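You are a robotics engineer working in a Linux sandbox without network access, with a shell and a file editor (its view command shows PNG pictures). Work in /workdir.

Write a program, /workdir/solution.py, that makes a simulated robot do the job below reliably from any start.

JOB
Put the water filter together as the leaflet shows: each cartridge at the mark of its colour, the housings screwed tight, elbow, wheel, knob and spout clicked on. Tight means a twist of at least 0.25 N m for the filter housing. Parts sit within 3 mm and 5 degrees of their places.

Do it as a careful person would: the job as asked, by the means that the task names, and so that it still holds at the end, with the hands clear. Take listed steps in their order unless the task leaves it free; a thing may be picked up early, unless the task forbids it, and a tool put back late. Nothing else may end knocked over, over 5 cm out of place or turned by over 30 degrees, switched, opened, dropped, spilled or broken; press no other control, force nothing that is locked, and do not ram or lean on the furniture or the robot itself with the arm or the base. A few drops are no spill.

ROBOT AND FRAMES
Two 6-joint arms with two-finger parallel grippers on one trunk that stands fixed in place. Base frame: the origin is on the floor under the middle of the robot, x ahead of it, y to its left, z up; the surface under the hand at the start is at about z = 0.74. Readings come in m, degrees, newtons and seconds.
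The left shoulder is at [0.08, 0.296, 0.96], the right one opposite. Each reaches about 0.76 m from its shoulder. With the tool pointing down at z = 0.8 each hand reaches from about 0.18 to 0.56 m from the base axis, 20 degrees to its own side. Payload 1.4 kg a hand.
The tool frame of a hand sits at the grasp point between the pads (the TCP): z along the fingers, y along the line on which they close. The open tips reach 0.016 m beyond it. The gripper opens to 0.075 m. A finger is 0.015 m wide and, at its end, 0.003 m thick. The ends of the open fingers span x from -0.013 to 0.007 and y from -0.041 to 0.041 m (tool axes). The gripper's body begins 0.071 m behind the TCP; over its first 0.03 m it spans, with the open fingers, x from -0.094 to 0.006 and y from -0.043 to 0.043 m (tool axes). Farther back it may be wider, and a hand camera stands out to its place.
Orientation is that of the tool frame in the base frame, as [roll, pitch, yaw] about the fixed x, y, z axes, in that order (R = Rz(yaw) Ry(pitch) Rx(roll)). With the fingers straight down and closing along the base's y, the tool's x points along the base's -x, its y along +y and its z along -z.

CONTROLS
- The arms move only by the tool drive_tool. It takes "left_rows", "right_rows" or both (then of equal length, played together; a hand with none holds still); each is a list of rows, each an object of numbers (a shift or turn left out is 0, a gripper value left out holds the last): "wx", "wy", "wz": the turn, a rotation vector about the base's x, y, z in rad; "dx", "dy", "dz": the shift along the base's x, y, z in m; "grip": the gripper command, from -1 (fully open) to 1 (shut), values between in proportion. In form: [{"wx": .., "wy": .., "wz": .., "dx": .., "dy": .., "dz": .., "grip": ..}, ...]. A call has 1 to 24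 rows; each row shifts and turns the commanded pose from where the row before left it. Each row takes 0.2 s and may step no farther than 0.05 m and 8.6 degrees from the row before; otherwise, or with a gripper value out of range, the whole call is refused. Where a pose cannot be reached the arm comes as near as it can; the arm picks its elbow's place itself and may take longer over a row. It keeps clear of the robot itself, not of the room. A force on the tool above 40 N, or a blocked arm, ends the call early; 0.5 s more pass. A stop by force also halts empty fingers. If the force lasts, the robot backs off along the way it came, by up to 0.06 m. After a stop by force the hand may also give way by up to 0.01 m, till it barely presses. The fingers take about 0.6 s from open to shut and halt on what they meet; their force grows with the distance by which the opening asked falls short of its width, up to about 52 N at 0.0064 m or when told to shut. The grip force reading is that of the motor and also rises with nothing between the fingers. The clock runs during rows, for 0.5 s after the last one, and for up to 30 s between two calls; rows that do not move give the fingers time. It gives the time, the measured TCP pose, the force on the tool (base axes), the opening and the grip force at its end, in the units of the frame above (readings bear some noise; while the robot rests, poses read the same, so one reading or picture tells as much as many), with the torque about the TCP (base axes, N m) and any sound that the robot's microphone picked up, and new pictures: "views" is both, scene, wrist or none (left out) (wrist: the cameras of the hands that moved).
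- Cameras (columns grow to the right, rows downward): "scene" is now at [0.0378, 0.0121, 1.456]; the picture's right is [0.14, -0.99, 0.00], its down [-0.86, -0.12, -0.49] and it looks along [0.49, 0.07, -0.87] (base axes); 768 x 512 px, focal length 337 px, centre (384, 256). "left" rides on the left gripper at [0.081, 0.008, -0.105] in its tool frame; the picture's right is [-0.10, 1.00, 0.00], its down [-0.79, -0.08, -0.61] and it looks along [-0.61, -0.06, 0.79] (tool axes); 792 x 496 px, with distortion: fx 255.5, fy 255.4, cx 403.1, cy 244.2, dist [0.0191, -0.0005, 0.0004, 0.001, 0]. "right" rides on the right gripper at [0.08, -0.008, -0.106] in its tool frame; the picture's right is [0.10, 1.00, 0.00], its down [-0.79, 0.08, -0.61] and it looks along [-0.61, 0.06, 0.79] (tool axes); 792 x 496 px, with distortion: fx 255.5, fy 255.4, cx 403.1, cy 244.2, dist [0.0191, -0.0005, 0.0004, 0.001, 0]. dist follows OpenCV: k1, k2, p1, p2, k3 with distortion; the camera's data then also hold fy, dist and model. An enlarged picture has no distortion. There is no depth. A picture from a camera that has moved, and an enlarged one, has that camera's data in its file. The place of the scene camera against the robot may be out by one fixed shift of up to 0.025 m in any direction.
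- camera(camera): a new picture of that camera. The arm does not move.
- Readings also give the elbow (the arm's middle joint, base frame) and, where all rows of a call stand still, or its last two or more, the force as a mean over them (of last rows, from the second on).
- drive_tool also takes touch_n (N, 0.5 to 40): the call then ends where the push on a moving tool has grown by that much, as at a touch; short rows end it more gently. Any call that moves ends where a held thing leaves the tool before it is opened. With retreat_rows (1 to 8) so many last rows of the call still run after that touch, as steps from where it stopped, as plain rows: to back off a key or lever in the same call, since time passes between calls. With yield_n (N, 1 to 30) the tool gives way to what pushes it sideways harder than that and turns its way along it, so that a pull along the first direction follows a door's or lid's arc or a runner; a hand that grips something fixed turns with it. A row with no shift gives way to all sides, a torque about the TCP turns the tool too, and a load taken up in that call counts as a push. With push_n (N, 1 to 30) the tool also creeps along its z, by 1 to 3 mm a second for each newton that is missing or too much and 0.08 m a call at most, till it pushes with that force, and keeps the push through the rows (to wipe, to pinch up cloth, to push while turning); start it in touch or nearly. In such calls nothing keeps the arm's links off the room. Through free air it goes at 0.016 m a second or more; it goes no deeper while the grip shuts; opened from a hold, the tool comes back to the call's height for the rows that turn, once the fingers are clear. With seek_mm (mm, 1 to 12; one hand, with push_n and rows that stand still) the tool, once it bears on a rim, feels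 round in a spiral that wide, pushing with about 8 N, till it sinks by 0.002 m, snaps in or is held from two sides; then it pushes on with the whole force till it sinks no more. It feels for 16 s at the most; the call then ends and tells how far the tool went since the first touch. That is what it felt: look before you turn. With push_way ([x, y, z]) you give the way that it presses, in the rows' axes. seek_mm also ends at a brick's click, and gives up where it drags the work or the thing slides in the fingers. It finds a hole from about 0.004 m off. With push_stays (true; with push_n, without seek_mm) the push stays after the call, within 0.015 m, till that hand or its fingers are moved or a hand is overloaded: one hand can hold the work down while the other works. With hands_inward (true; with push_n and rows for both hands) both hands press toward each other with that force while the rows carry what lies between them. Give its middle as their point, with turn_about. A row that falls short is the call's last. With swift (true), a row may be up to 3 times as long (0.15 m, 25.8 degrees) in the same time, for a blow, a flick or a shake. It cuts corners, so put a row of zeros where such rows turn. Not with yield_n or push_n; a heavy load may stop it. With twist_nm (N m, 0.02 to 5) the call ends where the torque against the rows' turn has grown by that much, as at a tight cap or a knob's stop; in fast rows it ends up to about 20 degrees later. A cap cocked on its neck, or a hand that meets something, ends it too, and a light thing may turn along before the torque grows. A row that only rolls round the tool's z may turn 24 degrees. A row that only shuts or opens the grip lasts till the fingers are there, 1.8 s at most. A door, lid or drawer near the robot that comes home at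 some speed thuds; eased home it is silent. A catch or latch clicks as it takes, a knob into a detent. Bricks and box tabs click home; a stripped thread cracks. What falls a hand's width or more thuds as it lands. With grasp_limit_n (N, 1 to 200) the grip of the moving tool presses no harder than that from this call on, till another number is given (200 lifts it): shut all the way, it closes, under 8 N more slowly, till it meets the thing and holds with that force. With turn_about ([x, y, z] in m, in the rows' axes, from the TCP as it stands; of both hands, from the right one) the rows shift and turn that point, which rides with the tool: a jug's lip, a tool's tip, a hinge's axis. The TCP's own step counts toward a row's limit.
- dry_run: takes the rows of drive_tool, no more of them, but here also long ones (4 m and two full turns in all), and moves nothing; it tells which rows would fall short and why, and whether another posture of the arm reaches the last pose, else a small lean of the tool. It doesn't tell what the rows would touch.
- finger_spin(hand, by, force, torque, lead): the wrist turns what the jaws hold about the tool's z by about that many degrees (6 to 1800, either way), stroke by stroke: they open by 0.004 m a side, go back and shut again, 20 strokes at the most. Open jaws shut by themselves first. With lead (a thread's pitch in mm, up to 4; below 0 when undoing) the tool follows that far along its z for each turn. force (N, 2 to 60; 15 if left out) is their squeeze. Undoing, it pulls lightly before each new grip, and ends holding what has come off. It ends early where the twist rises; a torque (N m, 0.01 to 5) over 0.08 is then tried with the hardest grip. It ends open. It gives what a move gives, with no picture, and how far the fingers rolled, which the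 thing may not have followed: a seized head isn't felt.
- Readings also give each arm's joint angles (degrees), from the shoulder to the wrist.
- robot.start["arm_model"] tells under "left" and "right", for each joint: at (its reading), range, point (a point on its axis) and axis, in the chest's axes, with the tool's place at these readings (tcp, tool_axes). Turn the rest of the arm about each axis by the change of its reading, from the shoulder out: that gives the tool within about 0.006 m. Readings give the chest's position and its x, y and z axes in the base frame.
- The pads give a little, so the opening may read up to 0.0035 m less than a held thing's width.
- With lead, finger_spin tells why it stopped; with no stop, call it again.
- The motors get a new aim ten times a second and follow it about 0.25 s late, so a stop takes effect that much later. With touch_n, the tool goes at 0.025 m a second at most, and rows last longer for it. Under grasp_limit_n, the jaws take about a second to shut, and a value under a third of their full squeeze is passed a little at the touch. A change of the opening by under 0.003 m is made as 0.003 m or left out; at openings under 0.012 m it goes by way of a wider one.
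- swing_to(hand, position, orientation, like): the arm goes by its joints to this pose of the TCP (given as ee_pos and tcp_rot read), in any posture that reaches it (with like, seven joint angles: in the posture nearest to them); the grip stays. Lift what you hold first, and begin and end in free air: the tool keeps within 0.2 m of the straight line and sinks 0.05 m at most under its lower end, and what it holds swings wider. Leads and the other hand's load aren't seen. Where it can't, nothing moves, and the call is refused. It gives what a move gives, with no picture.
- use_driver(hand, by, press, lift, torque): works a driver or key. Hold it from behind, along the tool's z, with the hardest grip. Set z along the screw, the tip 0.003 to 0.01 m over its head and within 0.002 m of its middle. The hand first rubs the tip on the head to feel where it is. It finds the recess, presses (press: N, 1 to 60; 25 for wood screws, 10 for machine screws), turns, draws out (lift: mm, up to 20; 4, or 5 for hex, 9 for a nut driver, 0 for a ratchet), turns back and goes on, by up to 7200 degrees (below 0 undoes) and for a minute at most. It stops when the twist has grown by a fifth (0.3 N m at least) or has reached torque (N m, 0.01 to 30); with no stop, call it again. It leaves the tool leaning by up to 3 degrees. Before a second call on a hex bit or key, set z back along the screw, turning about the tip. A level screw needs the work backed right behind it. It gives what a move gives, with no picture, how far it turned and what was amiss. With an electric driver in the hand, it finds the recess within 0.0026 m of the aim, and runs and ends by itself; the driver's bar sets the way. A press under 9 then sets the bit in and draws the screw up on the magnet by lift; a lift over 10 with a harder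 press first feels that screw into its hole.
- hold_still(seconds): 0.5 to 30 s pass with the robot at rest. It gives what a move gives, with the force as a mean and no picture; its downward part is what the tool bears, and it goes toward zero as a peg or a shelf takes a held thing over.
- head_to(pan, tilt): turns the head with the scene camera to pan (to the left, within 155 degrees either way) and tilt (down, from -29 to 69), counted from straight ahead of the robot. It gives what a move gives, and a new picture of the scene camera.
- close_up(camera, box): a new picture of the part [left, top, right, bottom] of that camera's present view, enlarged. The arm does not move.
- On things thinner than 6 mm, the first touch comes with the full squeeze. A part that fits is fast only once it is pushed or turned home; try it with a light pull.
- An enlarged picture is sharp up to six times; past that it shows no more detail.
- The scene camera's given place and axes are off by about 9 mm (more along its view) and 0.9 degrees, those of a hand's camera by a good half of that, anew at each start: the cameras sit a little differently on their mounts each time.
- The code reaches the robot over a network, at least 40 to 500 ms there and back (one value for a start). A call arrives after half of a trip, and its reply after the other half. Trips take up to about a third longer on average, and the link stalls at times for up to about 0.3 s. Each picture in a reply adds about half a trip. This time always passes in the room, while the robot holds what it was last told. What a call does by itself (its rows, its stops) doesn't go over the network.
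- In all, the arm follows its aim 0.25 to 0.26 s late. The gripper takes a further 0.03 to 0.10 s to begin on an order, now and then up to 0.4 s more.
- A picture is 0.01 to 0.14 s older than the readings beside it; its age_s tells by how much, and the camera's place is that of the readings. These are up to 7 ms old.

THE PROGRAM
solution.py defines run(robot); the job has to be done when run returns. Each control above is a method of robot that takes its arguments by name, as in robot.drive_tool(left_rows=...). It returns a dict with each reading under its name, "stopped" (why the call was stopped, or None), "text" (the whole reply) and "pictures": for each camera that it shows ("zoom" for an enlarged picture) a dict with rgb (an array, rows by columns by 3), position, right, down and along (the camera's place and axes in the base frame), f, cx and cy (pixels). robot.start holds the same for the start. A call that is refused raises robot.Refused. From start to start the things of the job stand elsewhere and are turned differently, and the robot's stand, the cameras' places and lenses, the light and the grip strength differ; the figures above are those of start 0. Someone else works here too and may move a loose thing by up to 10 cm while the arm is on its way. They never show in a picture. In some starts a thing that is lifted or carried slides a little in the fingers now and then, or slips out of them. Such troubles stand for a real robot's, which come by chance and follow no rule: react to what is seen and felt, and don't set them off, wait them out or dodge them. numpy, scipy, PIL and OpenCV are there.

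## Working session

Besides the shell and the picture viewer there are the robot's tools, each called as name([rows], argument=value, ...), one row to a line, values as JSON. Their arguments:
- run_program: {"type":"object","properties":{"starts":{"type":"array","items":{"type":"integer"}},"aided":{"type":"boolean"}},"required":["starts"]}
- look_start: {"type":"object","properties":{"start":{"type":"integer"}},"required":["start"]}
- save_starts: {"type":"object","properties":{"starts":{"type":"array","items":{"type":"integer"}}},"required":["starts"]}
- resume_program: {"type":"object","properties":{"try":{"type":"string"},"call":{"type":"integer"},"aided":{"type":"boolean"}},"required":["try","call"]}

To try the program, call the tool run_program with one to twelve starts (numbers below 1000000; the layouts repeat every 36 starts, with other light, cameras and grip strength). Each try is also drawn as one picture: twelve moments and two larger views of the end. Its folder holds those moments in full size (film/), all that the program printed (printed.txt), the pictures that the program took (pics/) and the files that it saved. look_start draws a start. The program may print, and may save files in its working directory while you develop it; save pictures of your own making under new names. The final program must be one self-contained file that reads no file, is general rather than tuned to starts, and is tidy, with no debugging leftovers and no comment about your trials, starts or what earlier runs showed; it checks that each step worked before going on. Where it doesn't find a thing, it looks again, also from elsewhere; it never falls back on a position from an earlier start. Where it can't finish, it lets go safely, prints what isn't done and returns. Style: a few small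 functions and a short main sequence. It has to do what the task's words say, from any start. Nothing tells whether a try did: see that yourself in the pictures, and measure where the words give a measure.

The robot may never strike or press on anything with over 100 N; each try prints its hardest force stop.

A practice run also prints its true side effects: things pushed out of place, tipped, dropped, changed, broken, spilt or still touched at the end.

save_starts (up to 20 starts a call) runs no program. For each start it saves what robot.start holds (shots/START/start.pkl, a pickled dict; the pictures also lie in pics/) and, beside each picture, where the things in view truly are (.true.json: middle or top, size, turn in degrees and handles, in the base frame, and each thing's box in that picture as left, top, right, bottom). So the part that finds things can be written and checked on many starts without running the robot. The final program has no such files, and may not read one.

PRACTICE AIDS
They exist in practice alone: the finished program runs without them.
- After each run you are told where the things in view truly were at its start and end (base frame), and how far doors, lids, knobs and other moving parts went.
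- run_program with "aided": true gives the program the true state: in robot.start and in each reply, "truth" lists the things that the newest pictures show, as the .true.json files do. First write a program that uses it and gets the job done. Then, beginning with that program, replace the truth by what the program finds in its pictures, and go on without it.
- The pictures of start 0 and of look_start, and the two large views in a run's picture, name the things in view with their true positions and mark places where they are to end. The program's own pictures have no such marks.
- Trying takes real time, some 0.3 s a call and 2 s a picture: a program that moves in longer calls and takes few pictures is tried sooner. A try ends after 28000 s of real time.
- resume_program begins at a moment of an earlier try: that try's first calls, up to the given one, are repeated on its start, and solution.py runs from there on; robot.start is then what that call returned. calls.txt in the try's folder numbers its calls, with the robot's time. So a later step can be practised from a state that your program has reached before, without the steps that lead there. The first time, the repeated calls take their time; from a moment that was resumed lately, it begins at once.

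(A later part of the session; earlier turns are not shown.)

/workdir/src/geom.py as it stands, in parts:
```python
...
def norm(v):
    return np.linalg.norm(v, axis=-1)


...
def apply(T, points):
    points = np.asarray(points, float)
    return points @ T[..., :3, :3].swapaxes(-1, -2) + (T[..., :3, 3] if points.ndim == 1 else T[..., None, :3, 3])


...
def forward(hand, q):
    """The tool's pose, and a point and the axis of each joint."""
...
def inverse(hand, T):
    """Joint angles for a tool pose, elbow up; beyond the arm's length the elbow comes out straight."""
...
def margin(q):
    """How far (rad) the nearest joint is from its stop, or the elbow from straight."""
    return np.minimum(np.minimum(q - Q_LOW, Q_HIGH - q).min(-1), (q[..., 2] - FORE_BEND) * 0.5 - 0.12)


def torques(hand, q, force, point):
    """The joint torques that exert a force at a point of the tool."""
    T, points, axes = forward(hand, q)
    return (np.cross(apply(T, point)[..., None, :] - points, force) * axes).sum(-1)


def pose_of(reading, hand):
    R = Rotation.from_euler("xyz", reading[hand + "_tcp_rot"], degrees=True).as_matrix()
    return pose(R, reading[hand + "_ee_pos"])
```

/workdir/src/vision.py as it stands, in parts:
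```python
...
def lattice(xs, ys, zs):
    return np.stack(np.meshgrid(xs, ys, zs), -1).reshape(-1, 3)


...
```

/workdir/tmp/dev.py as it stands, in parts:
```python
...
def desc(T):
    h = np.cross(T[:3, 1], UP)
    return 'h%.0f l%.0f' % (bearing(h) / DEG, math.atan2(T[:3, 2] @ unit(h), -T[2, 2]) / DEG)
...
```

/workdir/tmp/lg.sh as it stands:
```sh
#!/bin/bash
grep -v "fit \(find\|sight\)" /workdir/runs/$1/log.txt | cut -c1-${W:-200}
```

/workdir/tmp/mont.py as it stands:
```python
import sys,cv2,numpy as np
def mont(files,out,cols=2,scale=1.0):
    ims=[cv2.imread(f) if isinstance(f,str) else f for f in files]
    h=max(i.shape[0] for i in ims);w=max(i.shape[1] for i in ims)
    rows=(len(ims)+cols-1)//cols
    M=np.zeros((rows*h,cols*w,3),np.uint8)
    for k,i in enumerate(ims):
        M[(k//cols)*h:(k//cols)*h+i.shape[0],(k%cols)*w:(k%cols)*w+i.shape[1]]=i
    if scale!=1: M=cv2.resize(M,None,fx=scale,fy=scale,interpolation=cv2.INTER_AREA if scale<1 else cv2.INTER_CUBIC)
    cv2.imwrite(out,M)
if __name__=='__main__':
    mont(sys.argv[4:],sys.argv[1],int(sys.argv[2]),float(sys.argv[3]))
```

resume_program(try="028_start6", call=228)

```text
start 6: the program ran to its end; ended at 277 s after 11 calls; force stops 0; side effects: wf knob is still touched; picture: runs/029_start6/film.png
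truly, at the start (base frame, m): filter base middle [0.567, 0.006, 0.769], turned 85.0 degrees; sealing ring middle [0.377, 0.051, 0.756], turned -85.0 degrees; sediment cartridge middle [0.733, 0.173, 0.785], turned -127.0 degrees; sealing ring middle [0.385, -0.039, 0.756], turned -85.0 degrees; carbon cartridge middle [0.684, 0.353, 0.785], turned 49.0 degrees; sealing ring middle [0.393, -0.129, 0.756], turned -85.0 degrees; mineral cartridge middle [0.462, 0.311, 0.785], turned -146.0 degrees; filter housing middle [0.647, -0.254, 0.8], turned -94.0 degrees; filter housing middle [0.363, -0.488, 0.768], turned -62.0 degrees; filter housing middle [0.469, -0.555, 0.768], turned 104.0 degrees; inlet elbow middle [0.59, 0.298, 0.749], turned 162.0 degrees; month wheel middle [0.406, 0.141, 0.746], turned 159.0 degrees; flow knob middle [0.361, -0.267, 0.751], turned -81.0 degrees; swan neck spout middle [0.63, -0.386, 0.829], turned 6.0 degrees; seal rest middle [0.385, -0.039, 0.747], turned -85.0 degrees; spout block middle [0.626, -0.344, 0.757], turned -84.0 degrees
truly, at the end (base frame, m): filter base middle [0.556, 0.008, 0.769], turned 88.0 degrees; sealing ring middle [0.377, 0.051, 0.756], turned -85.0 degrees; sediment cartridge middle [0.733, 0.173, 0.785], turned -127.0 degrees; sealing ring middle [0.385, -0.039, 0.756], turned -85.0 degrees; carbon cartridge middle [0.684, 0.353, 0.785], turned 49.0 degrees; sealing ring middle [0.393, -0.129, 0.756], turned -85.0 degrees; mineral cartridge middle [0.462, 0.311, 0.785], turned -146.0 degrees; filter housing middle [0.647, -0.254, 0.8], turned -94.0 degrees; filter housing middle [0.363, -0.488, 0.768], turned -62.0 degrees; filter housing middle [0.469, -0.555, 0.768], turned 104.0 degrees;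 inlet elbow middle [0.59, 0.298, 0.749], turned 162.0 degrees; month wheel middle [0.406, 0.141, 0.746], turned 159.0 degrees; flow knob middle [0.589, 0.167, 0.786], turned -45.0 degrees; swan neck spout middle [0.63, -0.386, 0.829], turned 6.0 degrees; seal rest middle [0.385, -0.039, 0.747], turned -85.0 degrees; water filter leaflet middle [0.808, -0.124, 0.873], turned -87.0 degrees
start 266.3 [0.6011, 0.1592, 0.8083] [-178.7, 43.3, 161.5] F [7.0, -2.1, 5.9] M [-0.05, -0.05, 0.04] None None
push 16 267.5 [0.6019, 0.1592, 0.8068] [-178.7, 43.5, 161.5] F [-0.1, -0.2, 11.3] M [0.0, 0.02, 0.01] None None
time_s: 267.5
left_ee_pos: [0.6019, 0.1592, 0.8068]
left_tcp_rot: [-178.7, 43.5, 161.5]
left_ft_force: [-0.1, -0.2, 11.3]
left_mean force: [0.02, 0.05, 10.07]
left_ft_torque: [0.0, 0.02, 0.01]
left_gripper_width: 0.0288
left_gripper_force: 59.3
left_joint angles: [13.5, 46.4, 0.0, 88.5, 1.8, 85.3, -3.7]
left_elbow: [0.2648, 0.251, 1.142]
right_ee_pos: [0.1187, -0.5839, 1.0022]
right_tcp_rot: [-179.5, 1.3, 97.4]
right_ft_force: [0.0, 0.7, -0.4]
right_mean force: [0.0, -0.18, 0.13]
right_ft_torque: [-0.02, -0.02, -0.01]
right_gripper_width: 0.075
right_gripper_force: 0.0
right_joint angles: [-78.6, 12.6, 0.0, 85.2, 80.9, 90.5, 4.0]
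right_elbow: [0.0749, -0.3759, 1.2181]
left joints allow a turn about the tool's z of: [110.0, -120.0]
chest position: [-0.0, 0.0, 0.9599]
chest axes: [[1.0, 0.0, 0.0002], [0.0, 1.0, 0.0001], [-0.0002, -0.0001, 1.0]]
head pan, tilt: [-22.0, 49.9]
  idle 268.6 [0.6019, 0.1594, 0.8068] [-178.7, 43.5, 161.5] F [-0.1, -0.7, 11.0] M [-0.04, 0.02, -0.01] None None
push 20 269.7 [0.6022, 0.1578, 0.8058] [-178.7, 43.7, 161.4] F [-2.7, 1.3, 14.7] M [0.06, 0.13, 0.03] None None
  idle 270.8 [0.6028, 0.1589, 0.8061] [-178.7, 43.7, 161.5] F [-3.7, 1.2, 14.6] M [0.01, 0.05, 0.0] None None
push 24 272.0 [0.6025, 0.159, 0.8037] [-178.7, 43.6, 161.5] F [-9.7, 2.5, 20.0] M [0.02, -0.08, 0.0] None snap
  idle 273.0 [0.6025, 0.1591, 0.8037] [-178.7, 43.5, 161.6] F [-8.3, 1.3, 19.1] M [0.03, -0.05, 0.01] None None
  zero 274.0 [0.6025, 0.159, 0.8037] [-178.7, 43.5, 161.6] F [-8.0, 2.0, 18.2] M [0.06, -0.07, 0.03] None None
  up 274.8 [0.602, 0.1592, 0.806] [-178.7, 43.5, 161.5] F [0.4, -0.1, 10.3] M [0.09, -0.21, 0.03] None None
  up 275.5 [0.6014, 0.16, 0.807] [-178.8, 43.2, 161.5] F [1.8, -1.2, 5.7] M [-0.03, -0.34, 0.01] None None
  up 276.3 [0.5973, 0.159, 0.8093] [-178.7, 42.1, 161.5] F [7.9, -1.9, -2.2] M [-0.08, -0.31, -0.04] None None
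  up 277.1 [0.5827, 0.1643, 0.81] [-178.4, 38.2, 162.1] F [6.5, -2.1, -3.3] M [0.04, -0.4, 0.06] None None
```

```bash
cd /workdir && cat > tmp/t61.py <<'E'
exec(open('tmp/dev.py').read())
cases=[('028_start0',372,'left'),('028_start1',410,'left'),('028_start1',266,'right'),('028_start2',200,'right'),('028_start2',414,'right'),('028_start3',221,'left'),('028_start5',265,'left'),('028_start5',406,'right'),('028_start6',228,'left'),('028_start7',201,'right')]
for run,n,hand in cases:
    L=pickle.load(open(f'/workdir/runs/{run}/log.pkl','rb'))
    T=pose_of(L[n-1][2],hand);q=inverse(hand,T)
    foot=apply(inv(T),np.r_[T[:2,3],0.775])
    out=[]
    for force in (15,20,25,30):
        forces=force*lattice(*[np.linspace(-1,1,81)]*2,-1)
        aims=q+torques(hand,q,forces[:,None,:],foot)/STIFFNESS
        lag=norm((forward(hand,aims)[0]-T)[:,:3,3])
        ok=(lag<0.095)&(np.abs(aims-q).max(1)<10*DEG)&(margin(aims)>0)
        lat=np.where(ok,norm(forces[:,:2]),99);i=lat.argmin()
        out.append('%d: lat %4.1f lag %3.0f j %4.1f'%(force,lat[i],lag[i]/MM,np.abs(aims[i]-q).max()/DEG))
    print(run,n,desc(T),(q/DEG).round(0),' | '.join(out))
E
python tmp/t61.py; grep -h -B1 "snap'" runs/028_start*/log.txt | grep press | cut -c1-140
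```

```text
028_start0 372 h108 l-9 [ 13.  53.  74.  50.  -9. -95.] 15: lat  0.0 lag  69 j  5.9 | 20: lat  0.0 lag  92 j  7.9 | 25: lat  3.8 lag  94 j  9.1 | 30: lat  8.4 lag  95 j  8.8
028_start1 410 h-9 l22 [-2. 57. 62. 39. -1.  7.] 15: lat  0.0 lag  83 j  5.5 | 20: lat  2.5 lag  93 j  7.0 | 25: lat  6.9 lag  94 j  8.3 | 30: lat 12.0 lag  94 j  9.5
028_start1 266 h10 l30 [26. 63. 50. 38. -8. 13.] 15: lat  1.4 lag  94 j  5.9 | 20: lat  6.3 lag  95 j  7.2 | 25: lat 11.9 lag  95 j  8.5 | 30: lat 99.0 lag 365 j 73.8
028_start2 200 h34 l32 [31. 49. 80. 20.  2. -2.] 15: lat  0.8 lag  93 j  6.3 | 20: lat  5.0 lag  94 j  6.7 | 25: lat  9.5 lag  94 j  8.0 | 30: lat 14.2 lag  94 j  9.2
028_start2 414 h-25 l72 [ 43.  52.  78.  -2. -60.  40.] 15: lat  4.0 lag  94 j  7.9 | 20: lat 11.3 lag  95 j  9.9 | 25: lat 20.1 lag  93 j  9.7 | 30: lat 29.3 lag  95 j  9.7
028_start3 221 h-43 l46 [-42.  58.  59.  17.  -1.   0.] 15: lat  5.9 lag  95 j  5.8 | 20: lat 12.0 lag  93 j  7.2 | 25: lat 18.1 lag  93 j  8.6 | 30: lat 99.0 lag 403 j 51.6
028_start5 265 h-74 l43 [ -5.  56.  69.  38. -40.  62.] 15: lat  0.0 lag  86 j  6.3 | 20: lat  3.4 lag  94 j  7.6 | 25: lat  8.7 lag  94 j  7.9 | 30: lat 14.6 lag  94 j  9.5
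028_start5 406 h16 l30 [13. 56. 67. 27.  2. -2.] 15: lat  0.8 lag  95 j  5.8 | 20: lat  5.5 lag  95 j  7.0 | 25: lat 10.3 lag  95 j  8.2 | 30: lat 15.7 lag  94 j  9.5
028_start6 228 h-19 l43 [-13.  46.  88.   2.  -5.   4.] 15: lat  3.8 lag  95 j  6.2 | 20: lat  8.7 lag  95 j  6.6 | 25: lat 14.0 lag  95 j  7.8 | 30: lat 19.3 lag  95 j  9.0
028_start7 201 h16 l32 [12. 47. 85. 16.  1. -4.] 15: lat  0.8 lag  93 j  6.6 | 20: lat  4.9 lag  95 j  6.6 | 25: lat  9.3 lag  95 j  7.8 | 30: lat 13.8 lag  94 j  9.0
[372 527s] press 17.5 off [-0.95 -3.59 -4.58] tilt [-0.82  0.79 -0.31] F [-1.8 -1.4 15.1] M [-0.14 -0.05 -0.05] w 26.7
[268 351s] press 14.5 off [-0.72  4.04 -3.88] tilt [ 0.4   0.31 -0.19] F [-2.6 -1.7 11.9] M [ 0.14 -0.06  0.02] w 32.3
[412 501s] press 17.5 off [ 0.21  4.38 -3.35] tilt [0.28 0.1  0.05] F [ 1.3  0.2 14.8] M [-0.03 -0.03  0.01] w 28.6
[203 256s] press 17.5 off [ 2.46 -4.44 -3.57] tilt [-0.64 -0.12  0.19] F [ 3.6  1.7 13.8] M [-0.01 -0.02 -0.03] w 28.6
[416 506s] press 14.5 off [-1.93 -4.14 -4.85] tilt [-0.87  1.43  1.35] F [ 1.9  1.8 12.8] M [ 0.02 -0.13  0.02] w 7.9
[353 452s] press 16.0 off [-0.13 -1.58 -2.  ] tilt [ 0.32 -0.14  0.14] F [ 1.3 -0.5 13.7] M [-0.07 -0.02  0.  ] w 26.5
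[351 509s] press 17.5 off [-0.06  0.86 -2.  ] tilt [0.65 0.3  0.09] F [-1.4 -0.6 14. ] M [-0.03  0.11  0.01] w 26.9
[266 338s] press 16.0 off [-2.68 -2.97 -3.7 ] tilt [0.14 1.12 0.06] F [ 0.  -0.3 13.6] M [-0.13 -0.02 -0.02] w 17.6
[408 494s] press 16.0 off [ 0.39 -4.98 -3.25] tilt [-0.5  -0.4  -0.11] F [ 2.1  0.5 14. ] M [ 0.02 -0.04  0.02] w 28.8
```

```bash
cd /workdir && sed -n '/^def line_up/,/^def insert/p' src_bak2/work.py; cat tmp/ed.py; W=170 tmp/lg.sh 026_start2 | grep -v "  fit" | sed -n '/STEP 6/,/STEP 7/p' | head -70
```

```text
def line_up(arm, seat, height):
    """Brings the held thing to a height over its seat, by what the hand's camera shows of both."""
    base = arm.cell.base
    arm.glide(holding_at(arm, base.X @ seat, height + 2 * MM))
    look_at_base(arm, seat, doubt(1.5, 0.4))
    look_in_hand(arm)
    arm.settle(holding_at(arm, base.X @ seat, height), arm.held.local[:3, 3], upright=0.3)
    state(arm, arm.held, seat, 'lined up')


def insert(arm, seat, depth):

def sub(f,a,b):
    f='/workdir/src/'+f+'.py' if '/' not in f else f
    s=open(f).read(); assert s.count(a)==1,(f,a,s.count(a)); open(f,'w').write(s.replace(a,b))
def between(f,a,b,new):
    f='/workdir/src/'+f+'.py' if '/' not in f else f
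    s=open(f).read(); i=s.index(a); j=s.index(b,i) if b else len(s); open(f,'w').write(s[:i]+new+s[j:])
[349 410s] === STEP 6 housing
[349 410s] take housing left h-16 l45 [ 0.  0. 76.]
[358 424s] gripped housing 54.1 err [-1.88 -0.83  0.23]
[361 428s] bring True h111 l-45 [0.53 0.24 0.79]
[366 438s] bring True h111 l-48 [0.53 0.24 0.79]
[376 446s] lined up off [-0.08  0.1  81.76] tilt [ 0.02  0.02 -0.08] F [ 1.4 -0.4 -0.6] M [-0.02  0.    0.01] w 54.1
[383 453s] lined up off [-0.15 -0.78  9.35] tilt [ 0.11  0.   -0.15] F [-0.3  0.  -0.2] M [ 0.01  0.03 -0.02] w 54.1
[384 454s]    down 7 [-1.38  0.2   7.33] [ 0.1 -0.7  0.6]
[385 455s]    down 4 [-0.26 -0.07  7.33] [-1.1  0.1  0.6]
[386 456s]    down 1 [ 1.27 -0.27  7.32] [-1.8 -0.7  1.9]
[387 456s]    down -2 [ 1.59 -1.34  7.3 ] [-1.5  0.6  3.4]
[388 457s]    down -5 [ 1.84 -1.7   7.22] [-1.6  1.3  4. ]
[389 458s]    down -8 [ 1.94 -1.72  7.08] [-6.1 -0.4  4.9]
[392 463s] stroke left h50 l50 -119.99999999999999
[396 472s] SETBACK the housing is not where it was ['persist', 'screw', 'approach', 'look']
[411 479s] stroke left h50 l50 -119.99999999999999
[423 496s] measured off [-0.93 -0.13 13.79] tilt [ 0.72  0.76 -0.  ] F [0.4 0.3 0.7] M [ 0.01 -0.06 -0.02] w 52.1
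[424 498s] gripped housing 36.0 err [1.62 0.79 0.4 ]
[425 503s]    turned -120 torque 0.04 False [-0.65  0.73 -2.96  1.06  0.34 -0.01] [-0.7 -0.5  1.9] [-0.06  0.01  0.03]
[429 511s] gripped housing 35.9 err [ 0.41  0.26 -0.41]
[430 516s]    turned -120 torque 0.08 False [-0.12  0.04 -1.04  0.72  0.32 -0.  ] [-0.8 -1.1  1.2] [-0.08  0.06  0.07]
[434 524s] gripped housing 35.4 err [-1.11  0.02 -0.22]
[435 529s]    turned -119 torque -0.01 False [ 0.25 -1.36 -0.56  0.22  0.43 -0.  ] [1.7 0.8 2.9] [-0.1   0.15  0.  ]
[441 536s] measured off [ 0.49 -0.23  9.03] tilt [-0.32 -0.3  -0.  ] F [-2.7  1.3 -0.2] M [-0.04  0.02 -0.02] w 52.4
[442 539s] gripped housing 35.6 err [-1.4  -0.04 -0.72]
[443 544s]    turned -119 torque 0.10 False [ 0.12 -1.86 -0.21  0.17  0.27 -0.  ] [-3.6 -1.   2.7] [-0.17  0.15  0.08]
[447 553s] gripped housing 36.0 err [-0.31 -0.21 -1.5 ]
[448 558s]    turned -119 torque 0.03 False [-0.34  0.3  -0.48  0.17  0.27 -0.  ] [ 0.  -1.2  2.6] [-0.12  0.26  0.03]
[452 566s] gripped housing 35.8 err [-0.88 -0.09 -0.01]
[453 572s]    turned -120 torque 0.08 False [ 0.34 -1.89 -1.09  0.05  0.36 -0.  ] [-5.1 -1.3  2.1] [-0.15 -0.18  0.06]
[459 579s] measured off [ 0.67 -0.16  5.95] tilt [-0.5  -0.53 -0.  ] F [-4.9  3.1 -1. ] M [-0.06  0.   -0.03] w 52.7
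[460 582s] gripped housing 35.9 err [-0.92  0.07 -0.39]
[462 591s]    turned -119 torque -0.02 False [ 0.13 -0.63 -0.81  0.32  0.01 -0.  ] [ 0.4 -0.5  1.7] [-0.09  0.12 -0.02]
[467 601s] gripped housing 36.1 err [ 0.58  0.14 -0.22]
[469 611s]    turned -120 torque -0.01 False [-0.09  0.13 -1.45  0.6   0.14 -0.  ] [-1.9  0.   2.2] [-0.05  0.06 -0.02]
[473 619s] gripped housing 35.8 err [-1.18 -0.01 -0.33]
[475 629s]    turned -119 torque -0.02 False [ 0.13 -1.95 -0.35  0.23  0.16 -0.  ] [ 2.2 -0.8  2.9] [-0.11  0.18 -0.01]
[481 636s] measured off [ 0.73 -0.01  2.85] tilt [-0.52 -0.81 -0.  ] F [-2.1  0.7 -0.2] M [-0.01  0.01  0.04] w 52.7
[482 639s] gripped housing 35.8 err [-0.12  0.01 -0.83]
[483 642s]   !! drive_tool stopped in row 10 (left hand): the torque grew by the amount asked; the commanded pose is now the measured one {}
[483 642s]    turned -17 torque -0.00 True [ 0.31  0.87  0.53  0.45 -0.58 -0.  ] [-0.5  0.1 -0.7] [0.04 0.   0.  ]
[484 644s]    step -19.8 -17.9 torque 0.13 [-2.  -1.2  4.5] [-0.09 -0.13  0.13]
[485 644s]    step -22.3 -20.4 torque 0.36 [ 1.6 -1.7  2.5] [0.16 0.06 0.35]
[486 646s]    step -24.8 -21.9 torque 0.89 [ 5.3 -4.7  2.5] [0.43 0.33 0.85]
[492 649s] measured off [0.8  0.11 2.72] tilt [-0.36 -0.61 -0.  ] F [-3.4  2.5  0.3] M [-0.01 -0.02 -0.02] w 52.8
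[494 654s] checkpoint 7 call 494
[494 654s] === STEP 7 housing
```

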